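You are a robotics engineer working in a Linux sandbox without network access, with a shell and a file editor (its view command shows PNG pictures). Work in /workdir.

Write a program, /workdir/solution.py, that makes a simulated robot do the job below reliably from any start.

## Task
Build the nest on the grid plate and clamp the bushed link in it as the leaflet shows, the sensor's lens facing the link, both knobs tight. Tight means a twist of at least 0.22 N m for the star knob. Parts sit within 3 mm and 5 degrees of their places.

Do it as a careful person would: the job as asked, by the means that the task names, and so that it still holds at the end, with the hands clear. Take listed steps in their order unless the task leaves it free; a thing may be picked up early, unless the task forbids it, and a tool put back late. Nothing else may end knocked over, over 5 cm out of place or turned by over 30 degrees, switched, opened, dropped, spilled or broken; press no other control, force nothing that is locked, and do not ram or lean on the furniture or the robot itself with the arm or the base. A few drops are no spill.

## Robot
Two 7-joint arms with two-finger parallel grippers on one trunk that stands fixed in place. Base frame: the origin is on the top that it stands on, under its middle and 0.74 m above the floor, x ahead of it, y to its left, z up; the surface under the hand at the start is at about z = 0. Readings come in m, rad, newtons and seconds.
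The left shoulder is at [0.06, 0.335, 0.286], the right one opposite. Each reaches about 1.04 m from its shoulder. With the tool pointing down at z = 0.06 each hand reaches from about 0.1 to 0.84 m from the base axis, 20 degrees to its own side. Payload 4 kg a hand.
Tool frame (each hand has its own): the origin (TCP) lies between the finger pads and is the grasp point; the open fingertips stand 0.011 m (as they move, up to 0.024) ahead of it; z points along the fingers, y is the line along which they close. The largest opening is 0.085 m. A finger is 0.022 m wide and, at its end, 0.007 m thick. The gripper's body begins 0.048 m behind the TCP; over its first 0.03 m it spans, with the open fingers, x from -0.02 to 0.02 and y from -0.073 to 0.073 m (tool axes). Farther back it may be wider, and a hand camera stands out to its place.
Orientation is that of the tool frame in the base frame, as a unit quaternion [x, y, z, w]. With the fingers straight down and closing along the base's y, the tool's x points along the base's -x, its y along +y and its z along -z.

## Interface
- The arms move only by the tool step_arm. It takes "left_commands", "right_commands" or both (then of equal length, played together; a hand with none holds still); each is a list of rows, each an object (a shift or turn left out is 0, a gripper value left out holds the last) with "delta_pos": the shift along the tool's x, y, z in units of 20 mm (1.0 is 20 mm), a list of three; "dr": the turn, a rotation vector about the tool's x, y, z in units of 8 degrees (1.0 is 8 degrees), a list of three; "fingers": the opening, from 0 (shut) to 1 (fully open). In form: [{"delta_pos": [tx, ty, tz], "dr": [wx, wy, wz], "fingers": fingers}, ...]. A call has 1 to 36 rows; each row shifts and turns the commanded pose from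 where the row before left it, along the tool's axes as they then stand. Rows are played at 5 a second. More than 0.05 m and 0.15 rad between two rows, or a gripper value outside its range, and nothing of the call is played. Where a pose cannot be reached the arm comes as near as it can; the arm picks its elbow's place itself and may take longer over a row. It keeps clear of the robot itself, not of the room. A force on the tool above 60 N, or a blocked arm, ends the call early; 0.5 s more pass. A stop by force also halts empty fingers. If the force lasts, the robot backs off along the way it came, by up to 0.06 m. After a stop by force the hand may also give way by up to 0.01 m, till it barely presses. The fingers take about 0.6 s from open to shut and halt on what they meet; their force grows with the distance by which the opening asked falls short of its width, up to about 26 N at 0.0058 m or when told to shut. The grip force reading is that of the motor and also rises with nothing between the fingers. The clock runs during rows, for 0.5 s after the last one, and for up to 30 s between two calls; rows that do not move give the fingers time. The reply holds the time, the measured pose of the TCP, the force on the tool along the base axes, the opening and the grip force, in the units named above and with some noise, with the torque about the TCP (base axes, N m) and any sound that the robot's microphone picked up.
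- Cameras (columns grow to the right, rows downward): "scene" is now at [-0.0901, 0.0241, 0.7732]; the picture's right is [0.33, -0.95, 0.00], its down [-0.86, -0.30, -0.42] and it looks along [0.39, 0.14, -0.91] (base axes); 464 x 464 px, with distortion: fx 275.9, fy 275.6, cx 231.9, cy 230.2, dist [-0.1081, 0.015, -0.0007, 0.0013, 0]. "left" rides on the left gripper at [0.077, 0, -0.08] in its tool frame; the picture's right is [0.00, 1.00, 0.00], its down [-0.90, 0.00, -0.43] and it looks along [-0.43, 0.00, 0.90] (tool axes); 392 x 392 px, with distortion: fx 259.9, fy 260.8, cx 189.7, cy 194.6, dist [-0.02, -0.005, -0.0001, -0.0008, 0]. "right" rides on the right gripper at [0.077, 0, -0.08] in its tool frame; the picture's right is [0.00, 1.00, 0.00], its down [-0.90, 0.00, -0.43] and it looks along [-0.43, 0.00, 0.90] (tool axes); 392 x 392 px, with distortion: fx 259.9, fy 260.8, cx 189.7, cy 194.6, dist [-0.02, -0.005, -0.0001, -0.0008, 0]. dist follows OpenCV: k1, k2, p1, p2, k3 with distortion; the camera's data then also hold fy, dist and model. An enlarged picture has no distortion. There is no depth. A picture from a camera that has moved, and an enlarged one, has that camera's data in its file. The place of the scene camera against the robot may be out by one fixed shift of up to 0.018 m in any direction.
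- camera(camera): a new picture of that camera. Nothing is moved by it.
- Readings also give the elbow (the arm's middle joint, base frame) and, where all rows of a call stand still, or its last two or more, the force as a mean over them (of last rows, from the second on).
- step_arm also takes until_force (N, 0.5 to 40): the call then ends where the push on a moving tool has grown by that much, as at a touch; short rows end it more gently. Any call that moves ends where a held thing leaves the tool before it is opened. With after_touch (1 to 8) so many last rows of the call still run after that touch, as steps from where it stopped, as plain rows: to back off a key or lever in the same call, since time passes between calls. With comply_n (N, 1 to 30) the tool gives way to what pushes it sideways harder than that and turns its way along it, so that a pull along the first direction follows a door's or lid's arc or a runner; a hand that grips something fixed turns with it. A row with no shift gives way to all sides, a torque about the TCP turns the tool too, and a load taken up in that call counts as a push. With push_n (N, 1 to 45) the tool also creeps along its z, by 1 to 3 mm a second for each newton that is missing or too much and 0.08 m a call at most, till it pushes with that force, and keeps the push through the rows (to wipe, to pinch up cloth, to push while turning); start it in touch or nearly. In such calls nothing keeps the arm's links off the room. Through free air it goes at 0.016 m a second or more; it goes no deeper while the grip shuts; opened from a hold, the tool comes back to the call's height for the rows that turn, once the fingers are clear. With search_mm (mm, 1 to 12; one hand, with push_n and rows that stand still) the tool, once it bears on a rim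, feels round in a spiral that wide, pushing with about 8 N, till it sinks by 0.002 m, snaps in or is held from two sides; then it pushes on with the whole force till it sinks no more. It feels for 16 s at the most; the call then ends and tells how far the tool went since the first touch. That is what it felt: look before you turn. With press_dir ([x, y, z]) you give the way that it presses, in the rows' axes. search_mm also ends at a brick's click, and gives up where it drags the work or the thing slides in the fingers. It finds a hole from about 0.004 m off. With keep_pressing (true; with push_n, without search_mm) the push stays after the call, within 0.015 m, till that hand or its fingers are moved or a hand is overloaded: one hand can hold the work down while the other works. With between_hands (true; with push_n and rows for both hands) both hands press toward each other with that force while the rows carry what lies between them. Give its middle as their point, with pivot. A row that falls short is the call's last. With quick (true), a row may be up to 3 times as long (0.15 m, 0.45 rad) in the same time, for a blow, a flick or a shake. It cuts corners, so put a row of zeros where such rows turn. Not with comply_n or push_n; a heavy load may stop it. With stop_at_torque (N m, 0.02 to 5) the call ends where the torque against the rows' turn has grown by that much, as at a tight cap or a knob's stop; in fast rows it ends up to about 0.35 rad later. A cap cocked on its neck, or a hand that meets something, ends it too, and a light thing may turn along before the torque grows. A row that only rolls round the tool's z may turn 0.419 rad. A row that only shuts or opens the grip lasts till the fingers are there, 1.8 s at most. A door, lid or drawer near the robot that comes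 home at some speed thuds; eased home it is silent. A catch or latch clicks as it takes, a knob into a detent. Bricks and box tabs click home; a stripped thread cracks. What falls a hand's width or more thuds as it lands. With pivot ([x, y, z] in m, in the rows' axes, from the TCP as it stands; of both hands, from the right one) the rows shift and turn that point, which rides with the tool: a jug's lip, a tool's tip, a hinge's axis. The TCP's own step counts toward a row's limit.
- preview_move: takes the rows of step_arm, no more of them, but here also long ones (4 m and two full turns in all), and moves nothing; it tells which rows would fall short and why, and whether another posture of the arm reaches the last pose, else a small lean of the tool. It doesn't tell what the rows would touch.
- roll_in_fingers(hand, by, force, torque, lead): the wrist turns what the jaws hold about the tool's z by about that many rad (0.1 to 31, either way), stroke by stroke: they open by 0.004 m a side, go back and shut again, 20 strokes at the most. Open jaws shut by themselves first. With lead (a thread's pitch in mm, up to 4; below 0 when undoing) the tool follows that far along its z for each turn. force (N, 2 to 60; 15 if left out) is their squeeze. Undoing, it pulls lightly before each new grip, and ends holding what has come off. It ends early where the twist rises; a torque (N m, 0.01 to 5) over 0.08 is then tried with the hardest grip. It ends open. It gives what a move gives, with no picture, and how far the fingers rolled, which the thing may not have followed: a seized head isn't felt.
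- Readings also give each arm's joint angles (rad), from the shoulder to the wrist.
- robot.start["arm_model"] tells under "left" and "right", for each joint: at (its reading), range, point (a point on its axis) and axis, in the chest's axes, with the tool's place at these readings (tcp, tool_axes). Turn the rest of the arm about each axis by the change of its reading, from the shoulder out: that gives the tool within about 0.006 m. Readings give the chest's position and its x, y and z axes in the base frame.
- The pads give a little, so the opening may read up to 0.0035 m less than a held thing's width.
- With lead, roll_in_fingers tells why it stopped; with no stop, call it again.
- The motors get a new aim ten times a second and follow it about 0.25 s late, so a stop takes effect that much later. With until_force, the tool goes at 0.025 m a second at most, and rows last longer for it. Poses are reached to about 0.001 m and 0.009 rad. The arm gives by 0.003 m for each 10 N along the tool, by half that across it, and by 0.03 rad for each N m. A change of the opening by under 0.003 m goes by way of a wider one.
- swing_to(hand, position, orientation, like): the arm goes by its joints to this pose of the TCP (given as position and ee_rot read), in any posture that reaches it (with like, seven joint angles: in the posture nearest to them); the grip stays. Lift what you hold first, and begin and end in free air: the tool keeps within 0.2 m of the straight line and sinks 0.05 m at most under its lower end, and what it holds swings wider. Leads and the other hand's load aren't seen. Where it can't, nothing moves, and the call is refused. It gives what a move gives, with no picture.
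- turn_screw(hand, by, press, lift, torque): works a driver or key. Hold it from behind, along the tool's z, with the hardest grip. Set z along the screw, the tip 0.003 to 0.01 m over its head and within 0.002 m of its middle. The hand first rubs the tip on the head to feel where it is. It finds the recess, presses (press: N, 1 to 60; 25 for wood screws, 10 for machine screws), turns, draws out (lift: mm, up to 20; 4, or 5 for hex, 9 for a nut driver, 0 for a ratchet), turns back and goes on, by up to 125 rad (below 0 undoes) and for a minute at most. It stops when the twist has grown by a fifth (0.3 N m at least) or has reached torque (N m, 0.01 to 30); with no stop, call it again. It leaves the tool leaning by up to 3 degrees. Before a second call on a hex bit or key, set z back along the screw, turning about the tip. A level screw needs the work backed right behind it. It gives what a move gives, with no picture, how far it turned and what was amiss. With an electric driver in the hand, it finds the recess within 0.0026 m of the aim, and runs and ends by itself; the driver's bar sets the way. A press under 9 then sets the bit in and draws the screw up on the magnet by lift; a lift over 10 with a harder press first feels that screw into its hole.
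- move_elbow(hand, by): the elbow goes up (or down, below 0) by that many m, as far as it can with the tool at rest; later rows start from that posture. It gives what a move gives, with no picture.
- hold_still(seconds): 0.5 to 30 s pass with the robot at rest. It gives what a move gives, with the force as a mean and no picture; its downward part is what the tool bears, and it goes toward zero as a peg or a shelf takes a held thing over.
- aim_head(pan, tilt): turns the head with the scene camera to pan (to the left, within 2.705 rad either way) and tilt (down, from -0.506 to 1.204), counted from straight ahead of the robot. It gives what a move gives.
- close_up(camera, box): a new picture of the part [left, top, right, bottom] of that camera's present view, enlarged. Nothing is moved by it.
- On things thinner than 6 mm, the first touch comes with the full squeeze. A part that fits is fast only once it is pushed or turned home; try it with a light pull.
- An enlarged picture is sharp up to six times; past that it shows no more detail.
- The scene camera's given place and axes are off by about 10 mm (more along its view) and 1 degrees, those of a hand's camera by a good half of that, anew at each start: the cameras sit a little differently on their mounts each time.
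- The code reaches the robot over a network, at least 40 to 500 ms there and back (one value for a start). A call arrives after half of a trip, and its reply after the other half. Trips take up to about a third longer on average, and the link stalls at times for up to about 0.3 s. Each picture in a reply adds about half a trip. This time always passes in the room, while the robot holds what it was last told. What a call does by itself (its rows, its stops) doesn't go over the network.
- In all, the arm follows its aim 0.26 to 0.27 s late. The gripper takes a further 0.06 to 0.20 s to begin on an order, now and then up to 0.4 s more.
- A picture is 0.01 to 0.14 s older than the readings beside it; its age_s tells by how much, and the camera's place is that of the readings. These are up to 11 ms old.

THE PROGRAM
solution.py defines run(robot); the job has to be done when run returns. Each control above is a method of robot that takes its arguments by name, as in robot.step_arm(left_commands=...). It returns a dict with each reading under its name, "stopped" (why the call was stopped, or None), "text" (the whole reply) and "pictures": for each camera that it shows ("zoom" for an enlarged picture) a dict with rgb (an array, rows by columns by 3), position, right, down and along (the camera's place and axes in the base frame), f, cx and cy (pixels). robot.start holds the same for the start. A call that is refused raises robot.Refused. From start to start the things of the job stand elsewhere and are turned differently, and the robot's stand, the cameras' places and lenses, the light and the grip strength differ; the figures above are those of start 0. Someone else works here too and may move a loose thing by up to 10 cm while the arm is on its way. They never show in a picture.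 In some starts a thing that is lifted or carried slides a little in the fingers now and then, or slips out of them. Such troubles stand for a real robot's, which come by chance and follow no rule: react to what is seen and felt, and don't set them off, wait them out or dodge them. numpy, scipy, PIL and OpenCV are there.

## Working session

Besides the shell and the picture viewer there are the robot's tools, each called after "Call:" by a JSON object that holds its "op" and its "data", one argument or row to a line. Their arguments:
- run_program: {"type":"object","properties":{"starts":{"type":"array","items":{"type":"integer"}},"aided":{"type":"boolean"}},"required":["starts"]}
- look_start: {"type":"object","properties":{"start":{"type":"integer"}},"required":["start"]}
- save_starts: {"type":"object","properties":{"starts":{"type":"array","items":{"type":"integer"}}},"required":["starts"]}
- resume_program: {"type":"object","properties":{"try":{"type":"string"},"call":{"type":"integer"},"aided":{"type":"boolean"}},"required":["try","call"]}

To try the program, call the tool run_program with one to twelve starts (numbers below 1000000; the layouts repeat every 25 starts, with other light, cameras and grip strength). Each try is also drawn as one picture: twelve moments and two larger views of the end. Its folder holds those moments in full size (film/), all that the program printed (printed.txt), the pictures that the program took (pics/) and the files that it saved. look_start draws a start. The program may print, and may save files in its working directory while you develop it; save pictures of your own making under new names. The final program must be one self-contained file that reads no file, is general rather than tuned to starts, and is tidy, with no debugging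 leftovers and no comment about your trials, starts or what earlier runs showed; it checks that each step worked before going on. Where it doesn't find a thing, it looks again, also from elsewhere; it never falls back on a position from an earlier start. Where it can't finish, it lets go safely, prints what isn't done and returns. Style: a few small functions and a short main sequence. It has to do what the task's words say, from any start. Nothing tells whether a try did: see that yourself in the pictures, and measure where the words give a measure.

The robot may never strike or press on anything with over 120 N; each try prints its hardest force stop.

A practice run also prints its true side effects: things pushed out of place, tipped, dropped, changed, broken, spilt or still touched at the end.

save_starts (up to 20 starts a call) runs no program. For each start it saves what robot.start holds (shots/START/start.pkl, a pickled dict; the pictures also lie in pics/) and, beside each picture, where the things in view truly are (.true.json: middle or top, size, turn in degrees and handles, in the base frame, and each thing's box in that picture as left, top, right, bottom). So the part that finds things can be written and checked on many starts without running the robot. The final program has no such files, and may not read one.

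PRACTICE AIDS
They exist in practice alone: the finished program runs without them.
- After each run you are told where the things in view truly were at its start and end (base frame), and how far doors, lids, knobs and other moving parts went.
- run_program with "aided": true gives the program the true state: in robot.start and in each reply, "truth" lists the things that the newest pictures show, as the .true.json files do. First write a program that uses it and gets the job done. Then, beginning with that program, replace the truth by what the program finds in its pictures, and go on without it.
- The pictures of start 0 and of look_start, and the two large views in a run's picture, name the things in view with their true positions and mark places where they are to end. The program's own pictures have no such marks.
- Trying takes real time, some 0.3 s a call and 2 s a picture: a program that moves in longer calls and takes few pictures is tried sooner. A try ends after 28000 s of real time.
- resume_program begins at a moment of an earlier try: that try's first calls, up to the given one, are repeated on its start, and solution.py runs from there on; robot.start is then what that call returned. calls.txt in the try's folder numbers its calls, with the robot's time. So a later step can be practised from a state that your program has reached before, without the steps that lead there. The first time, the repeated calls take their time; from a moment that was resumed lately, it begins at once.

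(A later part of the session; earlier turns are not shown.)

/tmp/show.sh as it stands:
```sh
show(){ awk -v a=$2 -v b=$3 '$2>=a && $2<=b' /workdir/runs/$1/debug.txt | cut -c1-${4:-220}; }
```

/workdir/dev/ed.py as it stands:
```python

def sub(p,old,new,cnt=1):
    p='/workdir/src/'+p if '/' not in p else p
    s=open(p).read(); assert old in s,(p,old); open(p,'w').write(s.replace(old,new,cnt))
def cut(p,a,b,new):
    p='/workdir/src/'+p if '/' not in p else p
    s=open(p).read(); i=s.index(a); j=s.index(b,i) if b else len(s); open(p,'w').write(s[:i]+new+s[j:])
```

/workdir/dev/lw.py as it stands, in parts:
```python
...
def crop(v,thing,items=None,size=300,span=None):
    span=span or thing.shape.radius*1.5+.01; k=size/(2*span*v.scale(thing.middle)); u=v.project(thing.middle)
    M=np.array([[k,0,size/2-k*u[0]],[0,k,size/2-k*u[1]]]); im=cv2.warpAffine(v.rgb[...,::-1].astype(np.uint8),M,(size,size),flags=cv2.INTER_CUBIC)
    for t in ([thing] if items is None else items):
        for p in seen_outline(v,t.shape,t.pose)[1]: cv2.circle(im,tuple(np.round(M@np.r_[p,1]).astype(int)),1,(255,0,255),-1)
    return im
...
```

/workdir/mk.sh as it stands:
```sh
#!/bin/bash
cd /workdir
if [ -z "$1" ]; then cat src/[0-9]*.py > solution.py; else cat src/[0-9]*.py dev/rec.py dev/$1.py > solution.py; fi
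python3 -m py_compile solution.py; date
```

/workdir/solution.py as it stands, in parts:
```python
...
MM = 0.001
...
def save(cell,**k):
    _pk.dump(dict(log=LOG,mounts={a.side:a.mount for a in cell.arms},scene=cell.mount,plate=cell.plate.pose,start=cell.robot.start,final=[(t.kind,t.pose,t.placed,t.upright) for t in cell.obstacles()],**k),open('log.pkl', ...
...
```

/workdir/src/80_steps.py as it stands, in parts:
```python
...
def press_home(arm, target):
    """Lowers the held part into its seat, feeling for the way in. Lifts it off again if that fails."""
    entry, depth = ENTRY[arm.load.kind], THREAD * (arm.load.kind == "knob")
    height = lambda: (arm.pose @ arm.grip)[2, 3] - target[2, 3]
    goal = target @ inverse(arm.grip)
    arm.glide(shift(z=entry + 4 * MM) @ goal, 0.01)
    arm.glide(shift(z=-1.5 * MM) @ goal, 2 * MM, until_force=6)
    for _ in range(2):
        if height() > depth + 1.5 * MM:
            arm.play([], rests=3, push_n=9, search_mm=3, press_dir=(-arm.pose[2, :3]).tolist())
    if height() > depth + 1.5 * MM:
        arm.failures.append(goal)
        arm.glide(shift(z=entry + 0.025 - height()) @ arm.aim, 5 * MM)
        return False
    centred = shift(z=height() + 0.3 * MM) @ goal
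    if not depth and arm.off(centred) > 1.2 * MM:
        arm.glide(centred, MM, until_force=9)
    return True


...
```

```bash
cd /workdir; cat src/00_head.py src/16_seats.py; sed -n 1,140p src/15_parts.py
```

```text
"""Builds the nest for link C-52 on the grid plate and clamps the bushed link in it.

The plate's holes calibrate the cameras. Every part is found by fitting the outline of its
solid model to the pictures, gripped in a pose that is checked for reach and clearance, seen
again in the fingers, felt home and then looked at in its place.
Lengths are in metres and poses are 4x4 matrices in the base frame, unless said otherwise.
"""
from collections import namedtuple
from functools import cache, cached_property, reduce

import cv2
import numpy as np
from scipy import ndimage
from scipy.optimize import least_squares
from scipy.spatial.transform import Rotation

MM = 0.001
UP = np.array([0.0, 0.0, 1.0])


class Trouble(Exception):
    """A step did not work out."""


class Refusal(Trouble):
    """The robot would not do what was asked, and did not move."""


# ---------------------------------------------------------------- poses

def shift(x=0.0, y=0.0, z=0.0):
    pose = np.eye(4)
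    pose[:3, 3] = x, y, z
    return pose


def turn(axis, degrees):
    pose = np.eye(4)
    pose[:3, :3] = Rotation.from_euler(axis, degrees, degrees=True).as_matrix()
    return pose


def nudge(twist):
    """The pose made of a shift (first three numbers) and a rotation vector (last three)."""
    pose = shift(*twist[:3])
    pose[:3, :3] = cv2.Rodrigues(np.array(twist[3:6], float))[0]
    return pose


def twist_of(pose):
    return np.r_[pose[:3, 3], Rotation.from_matrix(pose[:3, :3]).as_rotvec()]


def inverse(pose):
    return np.linalg.inv(pose)


def place(pose, points):
    return points @ pose[:3, :3].T + pose[:3, 3]


def local(pose, points):
    return (points - pose[:3, 3]) @ pose[:3, :3]


def unit(vectors):
    return vectors / (np.linalg.norm(vectors, axis=-1, keepdims=True) + 1e-12)


def ramp(values, low, high):
    return np.clip((values - low) / (high - low), 0, 1)


def heading(pose):
    return np.degrees(np.arctan2(pose[1, 0], pose[0, 0]))


def lean(pose):
    """Degrees between the pose's z axis and the vertical."""
    return np.degrees(np.arccos(np.clip(pose[2, 2], -1, 1)))


def apart(a, b):
    return np.linalg.norm(a[:3, 3] - b[:3, 3])



def seat(x, y, z, yaw=0):
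    return shift(x * MM, y * MM, z * MM) @ turn("z", yaw)


# The leaflet's steps in their order: each part's pose on the plate, whose x points to the leaflet.
SEATS = ([("pad", seat(x, y, -14)) for x, y in ((-25, -50), (-25, 50), (-75, 0))]
         + [("pin", seat(-25, y, -14)) for y in (-100, 100)]
         + [("post", seat(75, y, -14)) for y in (-50, 50)]
         + [("sensor", seat(25, 100, -14, -90)), ("link", seat(-25, 0, 24, -90)), ("bush", seat(-25, 0, 32.5))]
         + [("strap", seat(x, y, 40, 90)) for x, y in STUDS]
         + [("washer", seat(x, y, 52)) for x, y in STUDS]
         + [("knob", seat(x, y, 58)) for x, y in STUDS])
# How far above its seat each part begins to enter it.
ENTRY = {"pad": 14 * MM, "pin": 14 * MM, "post": 14 * MM, "sensor": 14 * MM, "link": 22 * MM,
         "bush": 25.5 * MM, "strap": 28 * MM, "washer": 16 * MM, "knob": 10 * MM}
THREAD = 7.5 * MM       # how far a knob screws down
THREAD_PITCH = 1.25     # mm
KNOB_TORQUE = 0.35      # N m


# ---------------------------------------------------------------- the kit (mm, z up from the foot)

def peg(cones, edges, boxes=()):
    """A part that stands on a shank which fits the plate's holes."""
    return Shape([(0, 0, 0, 14, 5.8, 5.8)] + cones, boxes, [ring(5.3, 0.4)] + edges, shank=14)


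def link_shapes():
    """The whole link, and the same with only the edges of its tab."""
    eyes = [ring(r, z, x) for x in (-100, 100) for r, z in ((17, 16), (7.1, 16), (17, 0))]
    arms = [line((24 * s, 14 * t, z), (84 * s, 10.8 * t, z))
            for s in (-1, 1) for t in (-1, 1) for z in (0, 14.7)]
    tab = [line((11.7 * s, -24, z), (11.7 * s, -55, z)) for s in (-1, 1) for z in (0, 15)]
    tab.append(line((-5, -63, 15), (5, -63, 15)))
    cones = [(0, 0, 0, 34, 24, 24), (100, 0, 0, 16, 17, 17), (-100, 0, 0, 16, 17, 17)]
    boxes = [(-85, 85, -11, 11, 0, 15), (-11.7, 11.7, -63, 0, 0, 15)]
    hub = [ring(24, 34), ring(14.4, 34), ring(24, 0)]
    return Shape(cones, boxes, hub + eyes + arms + tab), Shape((), boxes + [(-20, 20, -20, 20, 0, 34)], tab)


def sensor_shape():
    """The lens looks along -y."""
    lens = [(5.2 * np.cos(a), -11.9, 45.6 + 5.2 * np.sin(a)) for a in np.arange(8) * np.pi / 4]
    return peg([], [box_edges(-10.6, 10.6, -10.6, 10.6, 14.5, 59.3), loop(*lens),
                    loop((-7, -10.8, 33), (7, -10.8, 33), (7, -10.8, 54), (-7, -10.8, 54)),
                    loop((-6.9, -10.5, 60.1), (6.9, -10.5, 60.1), (6.9, -4, 60.1), (-6.9, -4, 60.1))],
               [(-10.8, 10.8, -10.8, 10.8, 14.2, 59.6)])


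# Points and normals on the sensor's dark window, and on the dark patch on top at that side.
SENSOR_MARKS = np.array([(x * MM, -11.1 * MM, z * MM, 0, -1, 0) for x in (-4, 0, 4) for z in (36, 43, 50)]
                        + [(x * MM, y * MM, 60.2 * MM, 0, 0, 1) for x in (-3, 0, 3) for y in (-8.2, -7.2, -6.2)])

GRID = [(x, y) for x in (-75, -25, 25, 75) for y in (-100, -50, 0, 50, 100)]
STUDS = [(25, 50), (25, -50)]
HOLES = [spot for spot in GRID if spot not in STUDS]
BOARD_HOLES = [(x, y) for x in (-81, -27, 27, 81) for y in (-29, 29)]
PLATE_TOP = 32 * MM

LINK, LINK_TAB = link_shapes()
SHAPES = {
    "pad": peg([(0, 0, 14, 35, 11.9, 11.9), (0, 0, 35, 38, 11.9, 8.5)], [ring(8.5, 38), ring(11.9, 14.3)]),
    "pin": peg([(0, 0, 14, 35.5, 11.9, 11.9), (0, 0, 35.5, 51.8, 6.6, 6.6), (0, 0, 51.8, 60, 6.6, 2.9)],
               [ring(11.3, 35.5), ring(11.8, 13.8), ring(2.9, 60)]),
    "post": peg([(0, 0, 14, 53.2, 10, 10), (0, 0, 53.2, 54, 10, 9.3)], [ring(9.5, 53.9), ring(9.9, 13.9)]),
    "sensor": sensor_shape(),
    "link": LINK,
    "bush": Shape([(0, 0, 0, 25.5, 14.1, 14.1), (0, 0, 25.5, 34.5, 17.9, 17.9)], (),
                  [ring(17.9, 33.3), ring(17.8, 25.5), ring(14.1, 1.8), ring(7.3, 35.1), ring(5.2, 35.1)]),
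    "strap": Shape((), [(-11.9, 11.9, -61.3, 61.3, 0, 12)],
                   [box_edges(-11.9, 11.9, -61.3, 61.3, 0, 12), ring(5, 12), ring(5, 0)]),
    "washer": Shape([(0, 0, 0, 6, 13, 13)], (), [ring(r, z) for r in (13, 4.5) for z in (6, 0)]),
    "knob": Shape([(0, 0, 0, 9, 9, 9)] + [(0, 0, z, z + 3.25, 17.6, 17.6) for z in (9, 12.25, 15.5, 18.75)], (),
                  [ring(16.8, 22, lobes=1.2), ring(4.3, 22), ring(17.1, 9.3, lobes=1.4), ring(9, 0), ring(4, 0)]),
    "stand": Shape([(x, 0, z, z + 2.5, r, r) for x in (-30, 30) for z, r in ((3, 7.5), (5.4, 7.5), (8, 3.3))],
                   [(-50, 50, -16, 16, 0, 3)], [loop((-50, -16, 3), (50, -16, 3), (50, 16, 3), (-50, 16, 3))]),
    "board": Shape((), [(-108, 108, -56, 56, 0, 22)],
                   [box_edges(-108, 108, -56, 56, 0, 22)] + [ring(6, 22, x, y) for x, y in BOARD_HOLES]),
    "plate": Shape([(x, y, 0, 68, 4, 4) for x, y in STUDS] + [(x, y, 0, 4, 8, 8) for x, y in STUDS],
                   [(-105, 105, -130, 130, -32, 0), (-100, 100, -150, 150, -32, -18)],
                   [ring(8.8, 0, x, y) for x, y in HOLES]
                   + [loop((-105, -130, 0), (105, -130, 0), (105, 130, 0), (-105, 130, 0))]),
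    "stud": Shape([(0, 0, 0, 68, 4, 4)]),
    "leaflet": Shape((), [(-2, 2, -210, 210, 0, 305)],
                     [loop((-2, -210, 0), (-2, 210, 0), (-2, 210, 305), (-2, -210, 305))]),
    "slab": Shape((), [(0, 2000, -2000, 2000, -2000, 2000)]),
    "mast": Shape([(0, 0, 0, 140, 52, 52)], [(-60, 78, -24, 24, 70, 135)]),
    "pole": Shape([(0, 0, 0, 750, 24, 24)]),
    "shoulder": Shape([(0, 0, 0, 335, 58, 58)]),
}
LEAFLET_LEAN = 30
LEAFLET_DEPTH = 0.2


# What is loose on the bench: how many, their paint, and the turn that leaves them as they are.
Kind = namedtuple("Kind", "count tint period")
KINDS = {"board": Kind(1, "blue", 180), "stand": Kind(1, "blue", 180), "link": Kind(1, "pale", 360),
         "strap": Kind(2, "black", 180), "bush": Kind(1, "orange", 0), "knob": Kind(2, "yellow", 60),
         "sensor": Kind(1, "yellow", 360), "pin": Kind(2, "yellow", 0), "pad": Kind(3, "black", 0),
         "washer": Kind(2, "pale", 0), "post": Kind(2, "pale", 0)}


class Thing:
    def __init__(self, kind, pose, upright=True, shape=None):
        self.kind, self.pose, self.shape = kind, pose, shape or SHAPES[kind]
        self.upright = upright      # it stands the right way up on a known level
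        self.placed = False         # it sits in its seat
        self.sharpness = 0.0        # pixels per metre in the picture that gave its pose

    @property
    def middle(self):
        return place(self.pose, self.shape.middle)

    def hides(self, points, eye, depth=0.0):
        hidden, way = np.zeros(len(points), bool), eye - points
        along = np.clip(np.sum((self.middle - points) * way, 1) / np.sum(way ** 2, 1), 0, 1)
        near = np.sum((points + along[:, None] * way - self.middle) ** 2, 1) < (self.shape.radius - depth) ** 2
        if near.any():
            hidden[near] = self.shape.hides(local(self.pose, points[near]), local(self.pose, eye), depth)
        return hidden


def faces(kind, pose):
    """The pose, and the same turned over if the part's two faces are alike."""
    return [pose] + [pose @ shift(z=SHAPES[kind].size[2]) @ turn("y", 180)] * (kind in ("washer", "strap"))


def squared(kind, pose):
    """The plainest form of a pose: face up if both faces are alike, y level if the part is round."""
    pose = min(faces(kind, pose), key=lean)
    if not KINDS[kind].period and lean(pose) > 5:
        pose = pose @ turn("z", np.degrees(np.arctan2(pose[2, 1], pose[2, 0])))
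    return pose


def nearest_twin(kind, pose, other):
    """Of the poses that give much the same outline, the one that is turned most like the other."""
    step = {"sensor": 90, "link": 180}.get(kind, KINDS[kind].period or 3)
    twins = [face @ turn("z", spin) for face in faces(kind, pose) for spin in range(0, 360, step)]
    return max(twins, key=lambda twin: np.sum(twin[:3, :3] * other[:3, :3]))


def clearance(balls, things, far=0.045):
    """The gaps (sets, things) between each set of balls (sets, n, 4: middle, radius) and each thing."""
    points, radii = balls[..., :3].reshape(-1, 3), balls[..., 3].ravel()
    lengths, gaps = np.sum(points ** 2, 1), np.full((len(things), len(points)), far)
    for gap, thing in zip(gaps, things):
        middle = thing.middle
        near = np.flatnonzero(lengths - 2 * points @ middle + middle @ middle < (thing.shape.radius + far + radii) ** 2)
        if len(near):
            gap[near] = np.minimum(thing.shape.distance(local(thing.pose, points[near])) - radii[near], far)
    return gaps.reshape(len(things), len(balls), -1).min(-1).T


def carried(balls, poses):
    """The balls moved by each of the poses."""
    middles = balls[:, :3] @ poses[:, :3, :3].transpose(0, 2, 1) + poses[:, None, :3, 3]
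    return np.concatenate([middles, np.broadcast_to(balls[:, 3:], middles.shape[:2] + (1,))], -1)
```

```bash
cd /workdir; grep -c "press_home False" runs/0{15,16,17,20,22}_*/debug.txt; grep -h "search_mm" runs/0{15,16,17,20,22}_*/debug.txt | wc -l; . /tmp/show.sh; show 022_start26 940 1010 200
```

```text
runs/015_start10/debug.txt:0
runs/015_start13/debug.txt:0
runs/015_start15/debug.txt:0
runs/015_start17/debug.txt:0
runs/015_start5/debug.txt:0
runs/015_start6/debug.txt:0
runs/016_start14/debug.txt:0
runs/016_start16/debug.txt:0
runs/016_start18/debug.txt:0
runs/016_start19/debug.txt:0
runs/016_start4/debug.txt:0
runs/016_start9/debug.txt:0
runs/017_start20/debug.txt:0
runs/017_start21/debug.txt:0
runs/017_start22/debug.txt:0
runs/017_start23/debug.txt:0
runs/017_start24/debug.txt:1
runs/017_start28/debug.txt:0
runs/020_start35/debug.txt:0
runs/020_start38/debug.txt:0
runs/020_start46/debug.txt:0
runs/020_start47/debug.txt:0
runs/020_start48/debug.txt:0
runs/020_start49/debug.txt:0
runs/022_start25/debug.txt:0
runs/022_start26/debug.txt:6
runs/022_start27/debug.txt:0
runs/022_start29/debug.txt:0
runs/022_start30/debug.txt:0
runs/022_start31/debug.txt:0
83
 1086   940 117       #387 step_arm {} [405.1 200.   90.8] F [0.4, -0.1, -1.0] open 19.6 None
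 1090   943 117       #388 step_arm {'until_force': 6} [405.  200.   73.4] F [-0.6, -0.2, 2.9] open 19.6 None
 1090   943 117 < press_home True
 1090   943 117 > settle  right 
 1095   947 118 > misfit  post[405.1 200.   45.1] l0 h-15  []
 1095   947 118     refit 0.86 post[404.5 199.7  43.4] l1 h-15 d [-0.2 -0.6 -1.2] dh -0.0
 1095   947 118 NOTE A post is in its place.
 1095   947 118 > next_plan  sensor  0
 1098   947 118 < next_plan plan sensor[490.  182.4  29.8] l0 h118 right cost 3.6 hold 3.0 slant 0 w22 open 32
 1098   947 118 > take  plan sensor[490.  182.4  29.8] l0 h118 right cost 3.6 hold 3.0 slant 0 w22 open 32
 1102   952 118       #392 step_arm {} [405.9 200.1 121.8] F [-1.1, 0.6, -0.1] open 31.9 None
 1106   957 118       #393 swing_to {} [490.  182.4 114.1] F [-0.2, 0.3, -0.5] open 31.9 None
 1106   957 118   travel right [0.49  0.182 0.113] off 0.7 dt 5.2 
 1106   957 118 > sight  right sensor[490.  182.4  29.8] l0 h118
 1108   957 119 study right [] []
 1109   957 120     refit 0.83 sensor[489.6 181.8  29.8] l0 h120 d [-0.5 -0.6  0. ] dh 1.9
 1111   959 120       #396 step_arm {} [489.  181.4  93.9] F [0.1, -0.2, -0.1] open 31.9 None
 1113   962 120       #397 step_arm {'until_force': 5} [490.1 182.3  62.4] F [-0.3, -0.8, -0.1] open 31.9 None
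 1114   963 120       #398 step_arm {} [490.2 182.3  62.6] F [0.5, -0.6, 0.0] open 22.0 None
 1116   965 120 > see_grip right
 1118   965 121     inhand 0.83 [-0.1  0.2  0. ] [-0.3 -0.2 -0.1]
 1118   965 121     inhand 0.80 [-0.4  0.1  0.3] [-0.3 -0.   0.2]
 1118   965 121 < see_grip False
 1118   965 121 > bring right 
 1120   966 121 NOTE Another go at the sensor: the sensor slipped out of the fingers
 1120   966 121 > search 
 1122   968 121       #402 swing_to {} [489.3 181.5 156.5] F [0.0, -0.9, 0.1] open 0.2 stopped (right hand): the held thing left the tool; the commanded pose is now the measured one
 1123   969 121 NOTE Trying another viewpoint: the right arm was held up: stopped (right hand): the held thing left the tool; the commanded pose is now the measured one
 1137   986 121   travel left [0.513 0.202 0.221] off 0.3 dt 5.9 dq 0.01
 1143   988 123 study left [sensor[488.8 180.7  29.8] l0 h120] []
 1143   988 123 > suspects  left []
 1143   988 123 < suspects []
 1143   988 123 > next_plan  sensor  1
 1147   988 123 < next_plan plan sensor[488.8 180.7  29.8] l0 h120 left cost 3.6 hold 3.0 slant 0 w22 open 32
 1147   988 123 > take  plan sensor[488.8 180.7  29.8] l0 h120 left cost 3.6 hold 3.0 slant 0 w22 open 32
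 1152   995 123       #412 step_arm {} [512.6 201.1 221.1] F [0.3, 0.3, 0.6] open 31.4 None
 1157  1001 123       #413 swing_to {} [488.6 181.1 112.9] F [0.0, -0.3, 0.1] open 31.4 None
 1157  1001 123   travel left [0.489 0.181 0.113] off 0.7 dt 5.8 
 1157  1001 123 > sight  left sensor[488.8 180.7  29.8] l0 h120
 1158  1001 124 study left [] []
 1160  1001 125     refit 0.66 sensor[488.9 180.6  29.8] l0 h121 d [ 0.1 -0.1  0. ] dh 0.7
 1161  1003 125       #416 step_arm {} [489.2 180.3  94.6] F [-0.7, -0.3, 0.6] open 31.4 None
 1163  1006 125       #417 step_arm {'until_force': 5} [489.  179.9  63.9] F [-0.7, 0.3, 0.2] open 31.4 None
 1165  1007 125       #418 step_arm {} [489.2 179.9  64.1] F [-0.3, 0.7, 1.0] open 22.1 None
 1167  1009 125 > see_grip left
 1168  1009 126     inhand 0.67 [-0.1 -0.3  0.3] [ 0.2 -0.8 -0.5]
 1168  1009 126     inhand 0.68 [-0.5 -0.3  1.2] [ 0.2 -0.6 -0.3]
 1168  1009 126 < see_grip False
 1168  1009 126 > bring left 
```

```bash
cd /workdir; cp -r src /tmp/src_022; python3 - <<'E'
exec(open('/workdir/dev/ed.py').read())
sub('src/80_steps.py','''    if height() > depth + 1.5 * MM:
        arm.failures.append(goal)''','''    if height() > depth + (1.5 if depth else 4.5) * MM:     # a smaller gap may be a slide in the fingers
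        arm.failures.append(goal)''')
E
./mk.sh x6; grep -n "smaller gap" solution.py; grep -h "sits askew\|misfit  sensor" -A2 runs/022_*/debug.txt | grep "refit" | cut -c1-140; python3 - <<'E'
from PIL import Image
ims=[Image.open(f'/workdir/runs/022_start{s}/film.png').crop((120,600,520,1000)) for s in (25,26,27,29,30,31)]
W=Image.new('RGB',(1200,800))
for i,m in enumerate(ims): W.paste(m,(i%3*400,i//3*400))
W.save('/workdir/v/end022.png')
E
```

```text
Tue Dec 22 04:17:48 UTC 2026
1923:    if height() > depth + (1.5 if depth else 4.5) * MM:     # a smaller gap may be a slide in the fingers
  595   516  82     refit 0.77 sensor[355.2 300.6  47.7] l0 h-91 d [ 0.3  0.6 -0.1] dh -1.1
  854   752 113     refit 0.74 sensor[354.5 300.4  45.9] l0 h-89 d [-0.5  0.5 -1.8] dh 1.5
 1114   989 121     refit 0.72 sensor[355.2 300.4  48. ] l0 h-89 d [0.2 0.4 0.3] dh 0.6
 1197  1030 128     refit 0.67 sensor[355.1 249.8  48. ] l0 h-89 d [ 0.5 -0.3  0.6] dh 0.6
 1494  1280 160     refit 0.75 sensor[355.8 250.1  49.2] l1 h-89 d [ 1.3 -0.   1.8] dh 0.9
 1773  1506 169     refit 0.59 sensor[355.2 250.1  46.5] l0 h-90 d [ 0.6 -0.  -1. ] dh -0.4
 1774  1506 169     refit 0.50 sensor[355.9 250.1  46.2] l2 h-94 d [ 1.3 -0.1 -1.2] dh 1.7
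  562   536  82     refit 0.76 sensor[305.2 250.   47.6] l0 h-90 d [0.2 0.2 0.1] dh -0.1
  796   782 114     refit 0.74 sensor[304.2 248.6  45.2] l1 h-89 d [-0.8 -1.3 -2.3] dh 0.6
  805   792 116     refit 0.57 sensor[305.2 249.7  47.2] l0 h-91 d [ 0.1 -0.2 -0.3] dh -1.2
  807   792 116     refit 0.60 sensor[305.2 249.7  47.1] l0 h-92 d [ 0.1 -0.2 -0.4] dh 0.1
 1072  1037 124     refit 0.62 sensor[305.1 250.   46.5] l0 h-91 d [ 0.1  0.1 -1. ] dh -0.8
  615   502  92     refit 0.82 sensor[305.3 300.1  48.8] l1 h-90 d [ 0.4 -0.   0.8] dh -0.1
  856   727 123     refit 0.79 sensor[303.7 298.9  45.1] l1 h-90 d [-1.2 -1.2 -2.9] dh 0.2
  865   737 125     refit 0.59 sensor[304.5 300.3  47.1] l1 h-90 d [-0.3  0.2 -0.8] dh -0.0
  867   737 125     refit 0.58 sensor[304.4 300.1  47.3] l0 h-91 d [-0.4  0.  -0.6] dh 1.3
 1128   972 133     refit 0.72 sensor[304.7 299.9  48.4] l0 h-89 d [-0.2 -0.2  0.4] dh 1.5
  497   402  81     refit 0.79 sensor[305.1 250.3  47.7] l0 h-90 d [0.1 0.3 0.2] dh -0.2
  731   632 112     refit 0.72 sensor[305.1 250.5  46.8] l0 h-89 d [ 0.1  0.5 -0.7] dh 1.3
  973   858 120     refit 0.61 sensor[305.3 250.8  46.5] l0 h-91 d [ 0.3  0.7 -1. ] dh -1.0
 1244   930 155     refit 0.81 sensor[354.  300.7  48.5] l1 h-90 d [-1.   0.5  1. ] dh 0.3
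 1495  1132 187     refit 0.66 sensor[353.5 300.2  45.6] l1 h-87 d [-1.6 -0.  -1.9] dh 2.7
 1503  1141 189     refit 0.50 sensor[354.2 300.7  47.4] l1 h-89 d [-0.8  0.5 -0.1] dh 0.7
 1505  1141 189     refit 0.50 sensor[354.2 300.7  47.4] l1 h-89 d [-0.8  0.5 -0.1] dh 0.7
 1803  1379 199     refit 0.69 sensor[355.5 300.2  48.2] l1 h-89 d [0.5 0.  0.7] dh 1.0
```

View /workdir/v/end022.png

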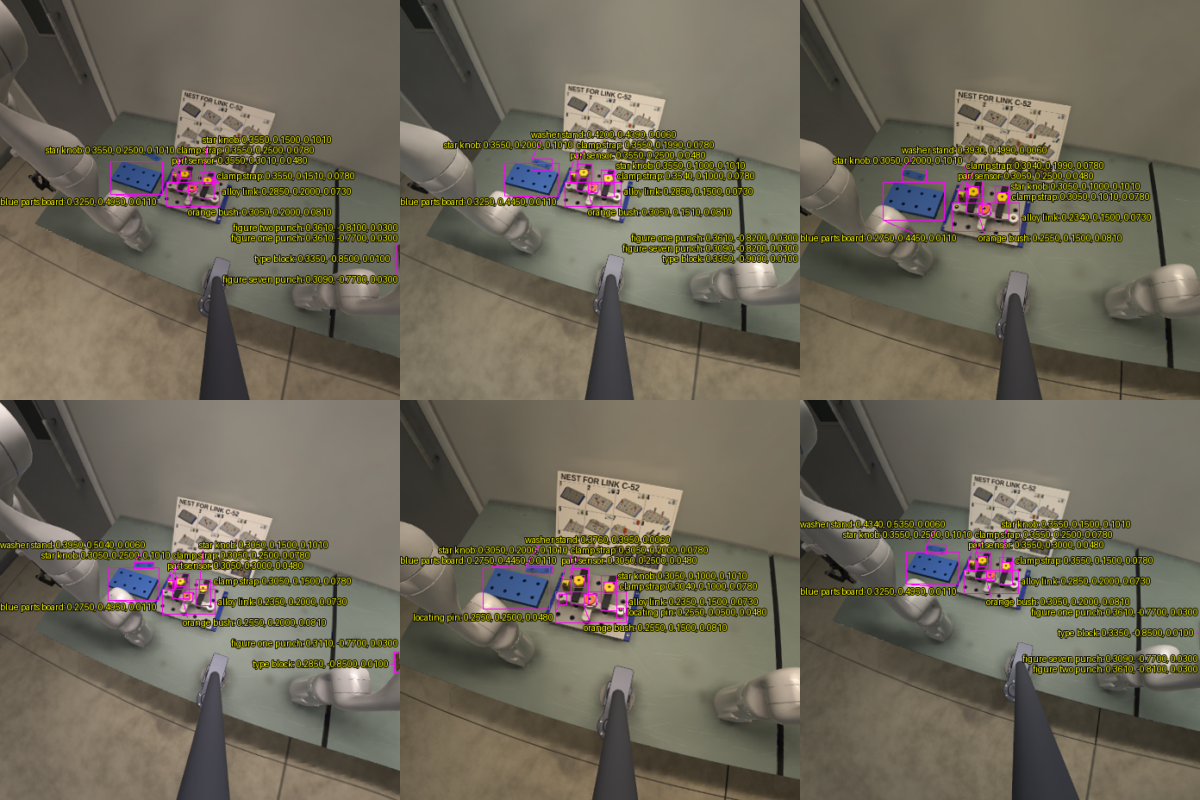

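```bash
cd /workdir; cat src/10_shapes.py src/20_view.py
```

```text
# ---------------------------------------------------------------- solid models

def ring(radius, z, x=0.0, y=0.0, lobes=0.0):
    """Points and tangents round a level circle, or round a six-lobed star (in mm)."""
    a = np.linspace(0, 2 * np.pi, int(np.clip(radius * 3, 16, 60)), endpoint=False)
    curve = lambda t: np.stack([x + (radius + lobes * np.cos(6 * t)) * np.cos(t),
                                y + (radius + lobes * np.cos(6 * t)) * np.sin(t), z + 0 * t], 1)
    return np.c_[curve(a) * MM, unit(curve(a + 1e-3) - curve(a))]


def line(a, b):
    """Points and tangents along a straight edge (in mm)."""
    a, b = np.array(a, float), np.array(b, float)
    count = int(np.clip(np.linalg.norm(b - a) / 2.5, 2, 24))
    points = a + (np.arange(count)[:, None] + 0.5) / count * (b - a)
    return np.c_[points * MM, np.tile(unit(b - a), (count, 1))]


def loop(*corners):
    return np.vstack([line(a, b) for a, b in zip(corners, corners[1:] + corners[:1])])


def box_edges(x0, x1, y0, y1, z0, z1):
    corners = (x0, y0), (x1, y0), (x1, y1), (x0, y1)
    return np.vstack([loop(*[(x, y, z) for x, y in corners]) for z in (z0, z1)]
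                     + [line((x, y, z0), (x, y, z1)) for x, y in corners])


class Shape:
    """Upright cones (x, y, z0, z1, r0, r1), boxes (x0, x1, y0, y1, z0, z1) and edges, in mm."""

    def __init__(self, cones=(), boxes=(), edges=(), shank=0):
        self.shank = shank * MM
        self.cones = np.array(cones, float).reshape(-1, 6) * MM
        self.boxes = np.array(boxes, float).reshape(-1, 6) * MM
        self.edges = np.vstack(edges) if edges else np.zeros((0, 6))
        bounds = [(x - max(r), x + max(r), y - max(r), y + max(r), z0, z1)
                  for x, y, z0, z1, *r in self.cones] + list(self.boxes)
        low, high = np.min(bounds, 0)[::2], np.max(bounds, 0)[1::2]
        self.middle, self.size = (low + high) / 2, high - low
        self.radius = np.linalg.norm(self.size) / 2

    def scatter(self, count, shallowest, deepest):
        """Points spread through the shape, between two depths under its surface."""
        points = self.middle + self.size * (np.random.default_rng(0).random((count, 3)) - 0.5)
        depths = -self.distance(points)
        return points[(depths > shallowest) & (depths < deepest)]

    @cached_property
    def core(self):
        points = self.scatter(1500, MM, np.inf)
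        return points[points[:, 2] > self.shank][:40]

    def distance(self, points):
        """Signed distance from points in the shape's frame to its surface."""
        x, y, z = np.ascontiguousarray(np.moveaxis(points, -1, 0))
        nearest = np.full(x.shape, np.inf)
        sides = []
        for cx, cy, z0, z1, r0, r1 in self.cones:
            radius = r0 if r0 == r1 else np.interp(z, (z0, z1), (r0, r1))
            sides.append([np.sqrt((x - cx) ** 2 + (y - cy) ** 2) - radius, np.maximum(z0 - z, z - z1)])
        for x0, x1, y0, y1, z0, z1 in self.boxes:
            sides.append([np.maximum(x0 - x, x - x1), np.maximum(y0 - y, y - y1),
                          np.maximum(z0 - z, z - z1)])
        for gaps in sides:
            outside = np.sqrt(sum(np.maximum(gap, 0) ** 2 for gap in gaps))
            nearest = np.minimum(nearest, outside + np.minimum(reduce(np.maximum, gaps), 0))
        return nearest

    def hides(self, points, eye, depth=0.4 * MM):
        """Which points' lines to the eye pass that deep through the shape (all in its frame)."""
        way = eye - points + 1e-9
        start = 1.5 * MM / np.linalg.norm(way, axis=1)
        hidden = np.zeros(len(points), bool)
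        for box in self.boxes:
            low, high = (box[::2] + depth - points) / way, (box[1::2] - depth - points) / way
            hidden |= (np.maximum(np.minimum(low, high).max(1), start) < np.minimum(np.maximum(low, high).min(1), 1))
        for x, y, z0, z1, r0, r1 in self.cones:
            low, high = (z0 + depth - points[:, 2]) / way[:, 2], (z1 - depth - points[:, 2]) / way[:, 2]
            enter, leave = np.maximum(np.minimum(low, high), start), np.minimum(np.maximum(low, high), 1)
            dx, dy = points[:, 0] - x, points[:, 1] - y
            closest = np.clip(-(dx * way[:, 0] + dy * way[:, 1]) / (way[:, 0] ** 2 + way[:, 1] ** 2), enter, leave)
            for t in [closest] if r0 == r1 else [closest, enter, leave]:
                radius = r0 + (r1 - r0) * (points[:, 2] + t * way[:, 2] - z0) / (z1 - z0) - depth
                hidden |= (enter < leave) & ((dx + t * way[:, 0]) ** 2 + (dy + t * way[:, 1]) ** 2 < radius ** 2)
        return hidden

    def outline(self, eye):
        """Points and tangents of the edges and rims that the eye sees."""
        edges = [self.edges]
        for x, y, z0, z1, r0, r1 in self.cones / MM:
            if z1 - z0 > 4:
                dx, dy, dz = eye / MM - (x, y, z0)
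                cosine = (r0 + (r1 - r0) * dz / (z1 - z0)) / (np.hypot(dx, dy) + 1e-9)
                for side in (-1, 1) if abs(cosine) < 1 else ():
                    a = np.arctan2(dy, dx) + side * np.arccos(cosine)
                    edges.append(line(*[(x + r * np.cos(a), y + r * np.sin(a), z)
                                        for r, z in ((r0, z0), (r1, z1))]))
        edges = np.vstack(edges)
        return edges[~self.hides(edges[:, :3], eye)]


# ---------------------------------------------------------------- pictures

class View:
    """A picture with its camera; mount is the correction of the camera's given pose."""

    def __init__(self, picture, mount=None):
        self.rgb = picture["rgb"].astype(np.float32)
        self.tone = np.sqrt(self.rgb + 8)
        self.given = shift(*picture["position"])
        axes = np.stack([picture[name] for name in ("right", "down", "along")], 1)
        self.given[:3, :3] = Rotation.from_matrix(axes).as_matrix()
        self.pose = self.given if mount is None else self.given @ mount
        self.focal = np.array([picture["f"], picture.get("fy", picture["f"])])
        self.centre = np.array([picture["cx"], picture["cy"]]) - 0.5
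        self.dist = np.array(picture.get("dist", np.zeros(5)), float)
        self.white = np.full(3, 170.0)      # how the plate looks to this camera
        self.hand = []                      # the fingers,
        self.limbs = np.zeros((0, 4))       # the arms
        self.things = []                    # and the things that may be in the way
        self.maps = {}

    @property
    def eye(self):
        return self.pose[:3, 3]

    def project(self, points, pose=None):
        seen = local(self.pose if pose is None else pose, points)
        x, y = np.moveaxis(np.clip(seen[..., :2] / np.maximum(seen[..., 2:], 1e-3), -1.6, 1.6), -1, 0)
        k1, k2, p1, p2, k3 = self.dist
        r2 = x * x + y * y
        gain = 1 + r2 * (k1 + r2 * (k2 + r2 * k3))
        bent = np.stack([x * gain + 2 * p1 * x * y + p2 * (r2 + 2 * x * x),
                         y * gain + p1 * (r2 + 2 * y * y) + 2 * p2 * x * y], -1)
        return bent * self.focal + self.centre

    def scale(self, point):
        """Pixels per metre at a point."""
        return self.focal[0] / max(local(self.pose, point)[2], 0.02)

    def inside(self, pixels, margin=2):
        return (pixels.min(-1) >= margin) & (pixels.max(-1) < len(self.rgb) - 1 - margin)

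    def sees(self, points, margin=0.0):
        """Which points are in the picture, with the margin between their line of sight and all else."""
        depths = np.maximum(local(self.pose, points)[:, 2], 0.02)
        seen = self.inside(self.project(points), 2 + margin * self.focal[0] / depths)
        for thing in self.hand + self.things:
            if seen.any():
                seen[seen] = ~thing.hides(points[seen], self.eye, -margin * (thing.kind != "slab"))
        rays, balls = points[seen] - self.eye, self.limbs[:, :3] - self.eye
        lengths = np.linalg.norm(rays, axis=1, keepdims=True)
        along = rays / lengths @ balls.T
        hit = np.sum(balls ** 2, 1) - along ** 2 < (self.limbs[:, 3] + margin) ** 2
        seen[seen] = ~(hit & (along > 0) & (along < lengths)).any(1)
        return seen

    def edge_maps(self, tolerance):
        """For eight directions, how clearly (0 to 255) an edge lies across each within the tolerance (pixels)."""
        grade = round(2 * np.log2(max(tolerance, 0.7)))
        if grade not in self.maps:
            tolerance = 2 ** (grade / 2)
            blur = max(0.25 * tolerance, 0.6)
            tone = cv2.GaussianBlur(self.tone, (0, 0), blur)
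            dy, dx = np.gradient(tone, axis=(0, 1))
            xx, yy, xy = (dx * dx).sum(-1), (dy * dy).sum(-1), (dx * dy).sum(-1)
            steps = 2.5 * np.hypot(blur, 0.8) * np.sqrt(xx + yy)
            strength, angle = steps ** 2 / (steps ** 2 + (1.5 * EDGE) ** 2), 0.5 * np.arctan2(2 * xy, xx - yy)
            disc = cv2.getStructuringElement(cv2.MORPH_ELLIPSE, (2 * int(0.8 * tolerance) + 1,) * 2)
            maps = [np.float32(strength * np.cos(angle - k * np.pi / 8) ** 8) for k in range(8)]
            maps = [cv2.GaussianBlur(cv2.dilate(m, disc), (0, 0), 0.5 * tolerance) for m in maps]
            self.maps[grade] = np.uint8(255 * np.array(maps) + 0.5)
        return self.maps[grade]

    @cached_property
    def tints(self):
        """How much each pixel looks like each paint; black and pale are judged against the ground."""
        reach = 0.045 * self.scale(self.eye + self.pose[:3, 2] * self.eye[2] / max(-self.pose[2, 2], 0.5))
        small = cv2.resize(self.rgb.astype(np.uint8), (64, 64), interpolation=cv2.INTER_AREA)
        ground = cv2.resize(cv2.medianBlur(small, 2 * int(np.clip(reach * 64 / len(self.rgb), 3, 24)) + 1), self.rgb.shape[:2])
        light = np.log((cv2.GaussianBlur(self.rgb, (0, 0), 0.8) + 6) / (self.white + 6))
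        red, green, blue = np.moveaxis(light, -1, 0)
        above = np.moveaxis(light - np.log((ground + 6.0) / (self.white + 6)), -1, 0)
        orange = ramp(red - green, 0.18, 0.36) * ramp((red - green) / np.maximum(green - blue, 0.05), 0.5, 0.8)
        tints = {"orange": orange, "yellow": ramp(green - blue, 0.35, 0.6) * (1 - orange),
                 "blue": ramp(blue - red, 0.3, 0.55)}
        plain = 1 - np.maximum.reduce(list(tints.values()))
        tints["black"] = ramp(-above[1], 0.3, 1.0) * plain
        tints["pale"] = plain * ramp(above[1], -0.7, -0.4) * np.maximum.reduce([
            ramp(above[1], 0.12, 0.3), 0.5 * ramp(-above[1], 0.15, 0.35),
            ramp(above[0] + above[2] - 2 * above[1], 0.06, 0.14)])
        return {name: tint.astype(np.float32) for name, tint in tints.items()}

    def steps_across(self, pixels, normals, reach):
        """Offsets along the normals, and how strongly the colour changes at each."""
        offsets = np.arange(-np.ceil(reach) - 1, np.ceil(reach) + 1.1, 0.5)
        lines = pixels[:, None] + offsets[:, None] * normals[:, None]
        along = normals[:, None, ::-1] * (1, -1)
        tones = sum(sample(self.tone, lines + k * along) for k in (-1.5, 0, 1.5)) / 3
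        return offsets[2:-2], np.linalg.norm(tones[:, 4:] - tones[:, :-4], axis=-1)


def sample(image, pixels):
    """The image's values at pixel places of any array shape."""
    flat = pixels.reshape(-1, 2).astype(np.float32)
    padded = np.resize(flat, (len(flat) // 1024 + 1, 1024, 2))
    values = cv2.remap(image, padded, None, cv2.INTER_LINEAR, borderMode=cv2.BORDER_REPLICATE)
    return values.reshape(-1, *image.shape[2:])[:len(flat)].reshape(pixels.shape[:-1] + image.shape[2:])


# ---------------------------------------------------------------- fitting outlines

EDGE = 0.6      # the step of tone that counts as a clear edge


def seen_outline(view, shape, pose):
    """The outline's points in the shape's frame, their pixels and their normals."""
    edges = shape.outline(local(pose, view.eye))
    edges = edges[view.sees(place(pose, edges[:, :3]))]
    pixels = view.project(place(pose, edges[:, :3]))
    along = unit(view.project(place(pose, edges[:, :3] + 1e-4 * edges[:, 3:])) - pixels)
    return edges[:, :3], pixels, along[:, ::-1] * (1, -1)


def match_edges(view, shape, pose, reach):
    """For each outline point: the point, its normal, where its edge lies along that, a weight."""
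    points, pixels, normals = seen_outline(view, shape, pose)
    if not len(points):
        return points, normals, np.zeros(0), np.zeros(0)
    reach = max(reach * view.scale(place(pose, shape.middle)), 1.5)
    offsets, steps = view.steps_across(pixels, normals, reach + 1)
    left, mid, right = steps[:, :-2], steps[:, 1:-1], steps[:, 2:]
    merit = (mid >= left) * (mid > right) * mid / (mid + 2 * EDGE) * np.exp(-(offsets[1:-1] / reach) ** 2)
    rows, best = np.arange(len(points)), merit.argmax(1)
    left, mid, right = left[rows, best], mid[rows, best], right[rows, best]
    offset = offsets[1:-1][best] + 0.25 * np.clip((right - left) / (2 * mid - left - right + 1e-6), -1, 1)
    weight = (merit[rows, best] > 0) * mid ** 2 / (mid ** 2 + EDGE ** 2)
    return points, normals, np.sum(pixels * normals, 1) + offset, weight


def adjust(shape, views, poses_of, spreads, reaches):
    """Finds the numbers for which the shape's outline lies on the edges in all the views.

    poses_of(numbers) gives the shape's pose and the cameras' poses; spreads tell how far each
    number may stray from zero. Returns the numbers and the share of the outline that is met.
    """
    spreads = np.array(spreads, float)
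    scaled, free = np.zeros(len(spreads)), np.flatnonzero(spreads)
    for reach in reaches:
        pose, cameras = poses_of(scaled * spreads)
        for view, camera in zip(views, cameras):
            view.pose = camera
        matches = [match_edges(view, shape, pose, reach) for view in views]
        weights = np.concatenate([match[3] for match in matches])
        if len(weights) < 12:
            return scaled * spreads, 0.0
        noise = np.concatenate([np.full(len(match[3]), max(0.4 * reach * view.scale(pose[:3, 3]), 0.6))
                                for view, match in zip(views, matches)])

        def misses(numbers):
            pose, cameras = poses_of(numbers * spreads)
            return np.concatenate([np.sum(view.project(place(pose, points), camera) * normals, 1) - goal
                                   for view, camera, (points, normals, goal, _) in zip(views, cameras, matches)]) / noise

        miss = misses(scaled)
        slopes = np.stack([misses(scaled + 1e-3 * np.eye(len(scaled))[i]) - miss for i in free], 1) / 1e-3
        step = np.zeros(len(free))
        for _ in range(5):
            trust = 0.25 * weights / (1 + (miss + slopes @ step) ** 2)
            step = -np.linalg.solve(slopes.T @ (slopes * trust[:, None]) + np.eye(len(free)),
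                                    slopes.T @ (trust * miss) + scaled[free])
        scaled[free] += step
    return scaled * spreads, float(np.mean(weights * np.exp(-(miss + slopes @ step) ** 2 / 4)))


COARSE = np.array([4, 3, 2, 1.4, 1, 0.7, 0.5, 0.5]) * MM
WIDE, FINE = np.r_[7 * MM, 5.5 * MM, COARSE], COARSE[3:]


def fit(shape, pose, views, spreads, reaches=COARSE, axes=None):
    """Fits a pose. Spreads (m, rad) hold along the base's or the given axes, about the middle."""
    pivot = shift(*place(pose, shape.middle))
    if axes is not None:
        pivot[:3, :3] = axes[:3, :3]
    rest, cameras = inverse(pivot) @ pose, [view.pose for view in views]
    moved = lambda numbers: pivot @ nudge(numbers) @ rest
    numbers, share = adjust(shape, views, lambda numbers: (moved(numbers), cameras), spreads, reaches)
    return moved(numbers), share


def scan(shape, poses, views, slides, step, tint=None):
    """Tries each pose at each slide. Returns the merit and best place of each, the best first."""
    middle = place(poses[0], shape.middle)
    moves = [np.round(view.project(middle + slides) - view.project(middle)).astype(int) for view in views]
    rim, maps, found = max(np.abs(move).max() for move in moves) + 1, [], []
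    for view in views:
        edges = view.edge_maps(0.7 * step * view.scale(middle))
        paint = np.uint8(255 * view.tints[tint]) if tint else 0 * edges[0]
        maps.append(np.pad(np.concatenate([edges, [paint]]), ((0, 0), (rim, rim), (rim, rim))))
    for pose in poses:
        merit, total = np.zeros(len(slides)), 5
        for view, layers, move in zip(views, maps, moves):
            _, pixels, normals = seen_outline(view, shape, pose)
            keep = slice(None, None, len(pixels) // 64 + 1)
            pixels, core = pixels[keep], view.project(place(pose, shape.core[:20]))
            layer = np.round(np.arctan2(*normals[keep].T[::-1]) * 8 / np.pi).astype(int) % 8
            u, v = np.clip(np.vstack([pixels, core]).round().astype(int), 0, len(view.rgb) - 1).T + rim
            spots = np.ravel_multi_index((np.r_[layer, np.full(len(core), 8)], v, u), layers.shape)
            weights = np.r_[np.ones(len(pixels)), np.full(len(core), 0.4 * len(pixels) / len(core))].astype(np.float32)
            merit += weights @ layers.ravel()[spots[:, None] + move @ (1, layers.shape[2])]
            total += len(pixels)
        found.append((merit.max() / total / 255, shift(*slides[merit.argmax()]) @ pose))
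    return sorted(found, key=lambda pair: -pair[0])


def lattice(half, step, rise=0.0):
    """Shifts in all directions on the level, and up to the rise."""
    ticks = step * np.arange(-round(half / step), round(half / step) + 1)
    return np.stack(np.meshgrid(ticks, ticks, np.arange(0, rise + 1e-9, step), indexing="ij"), -1).reshape(-1, 3)


def level(spread, yaw_spread):
    """Spreads for a thing that stands on a known level."""
    return [spread, spread, 0, 0, 0, yaw_spread]
```

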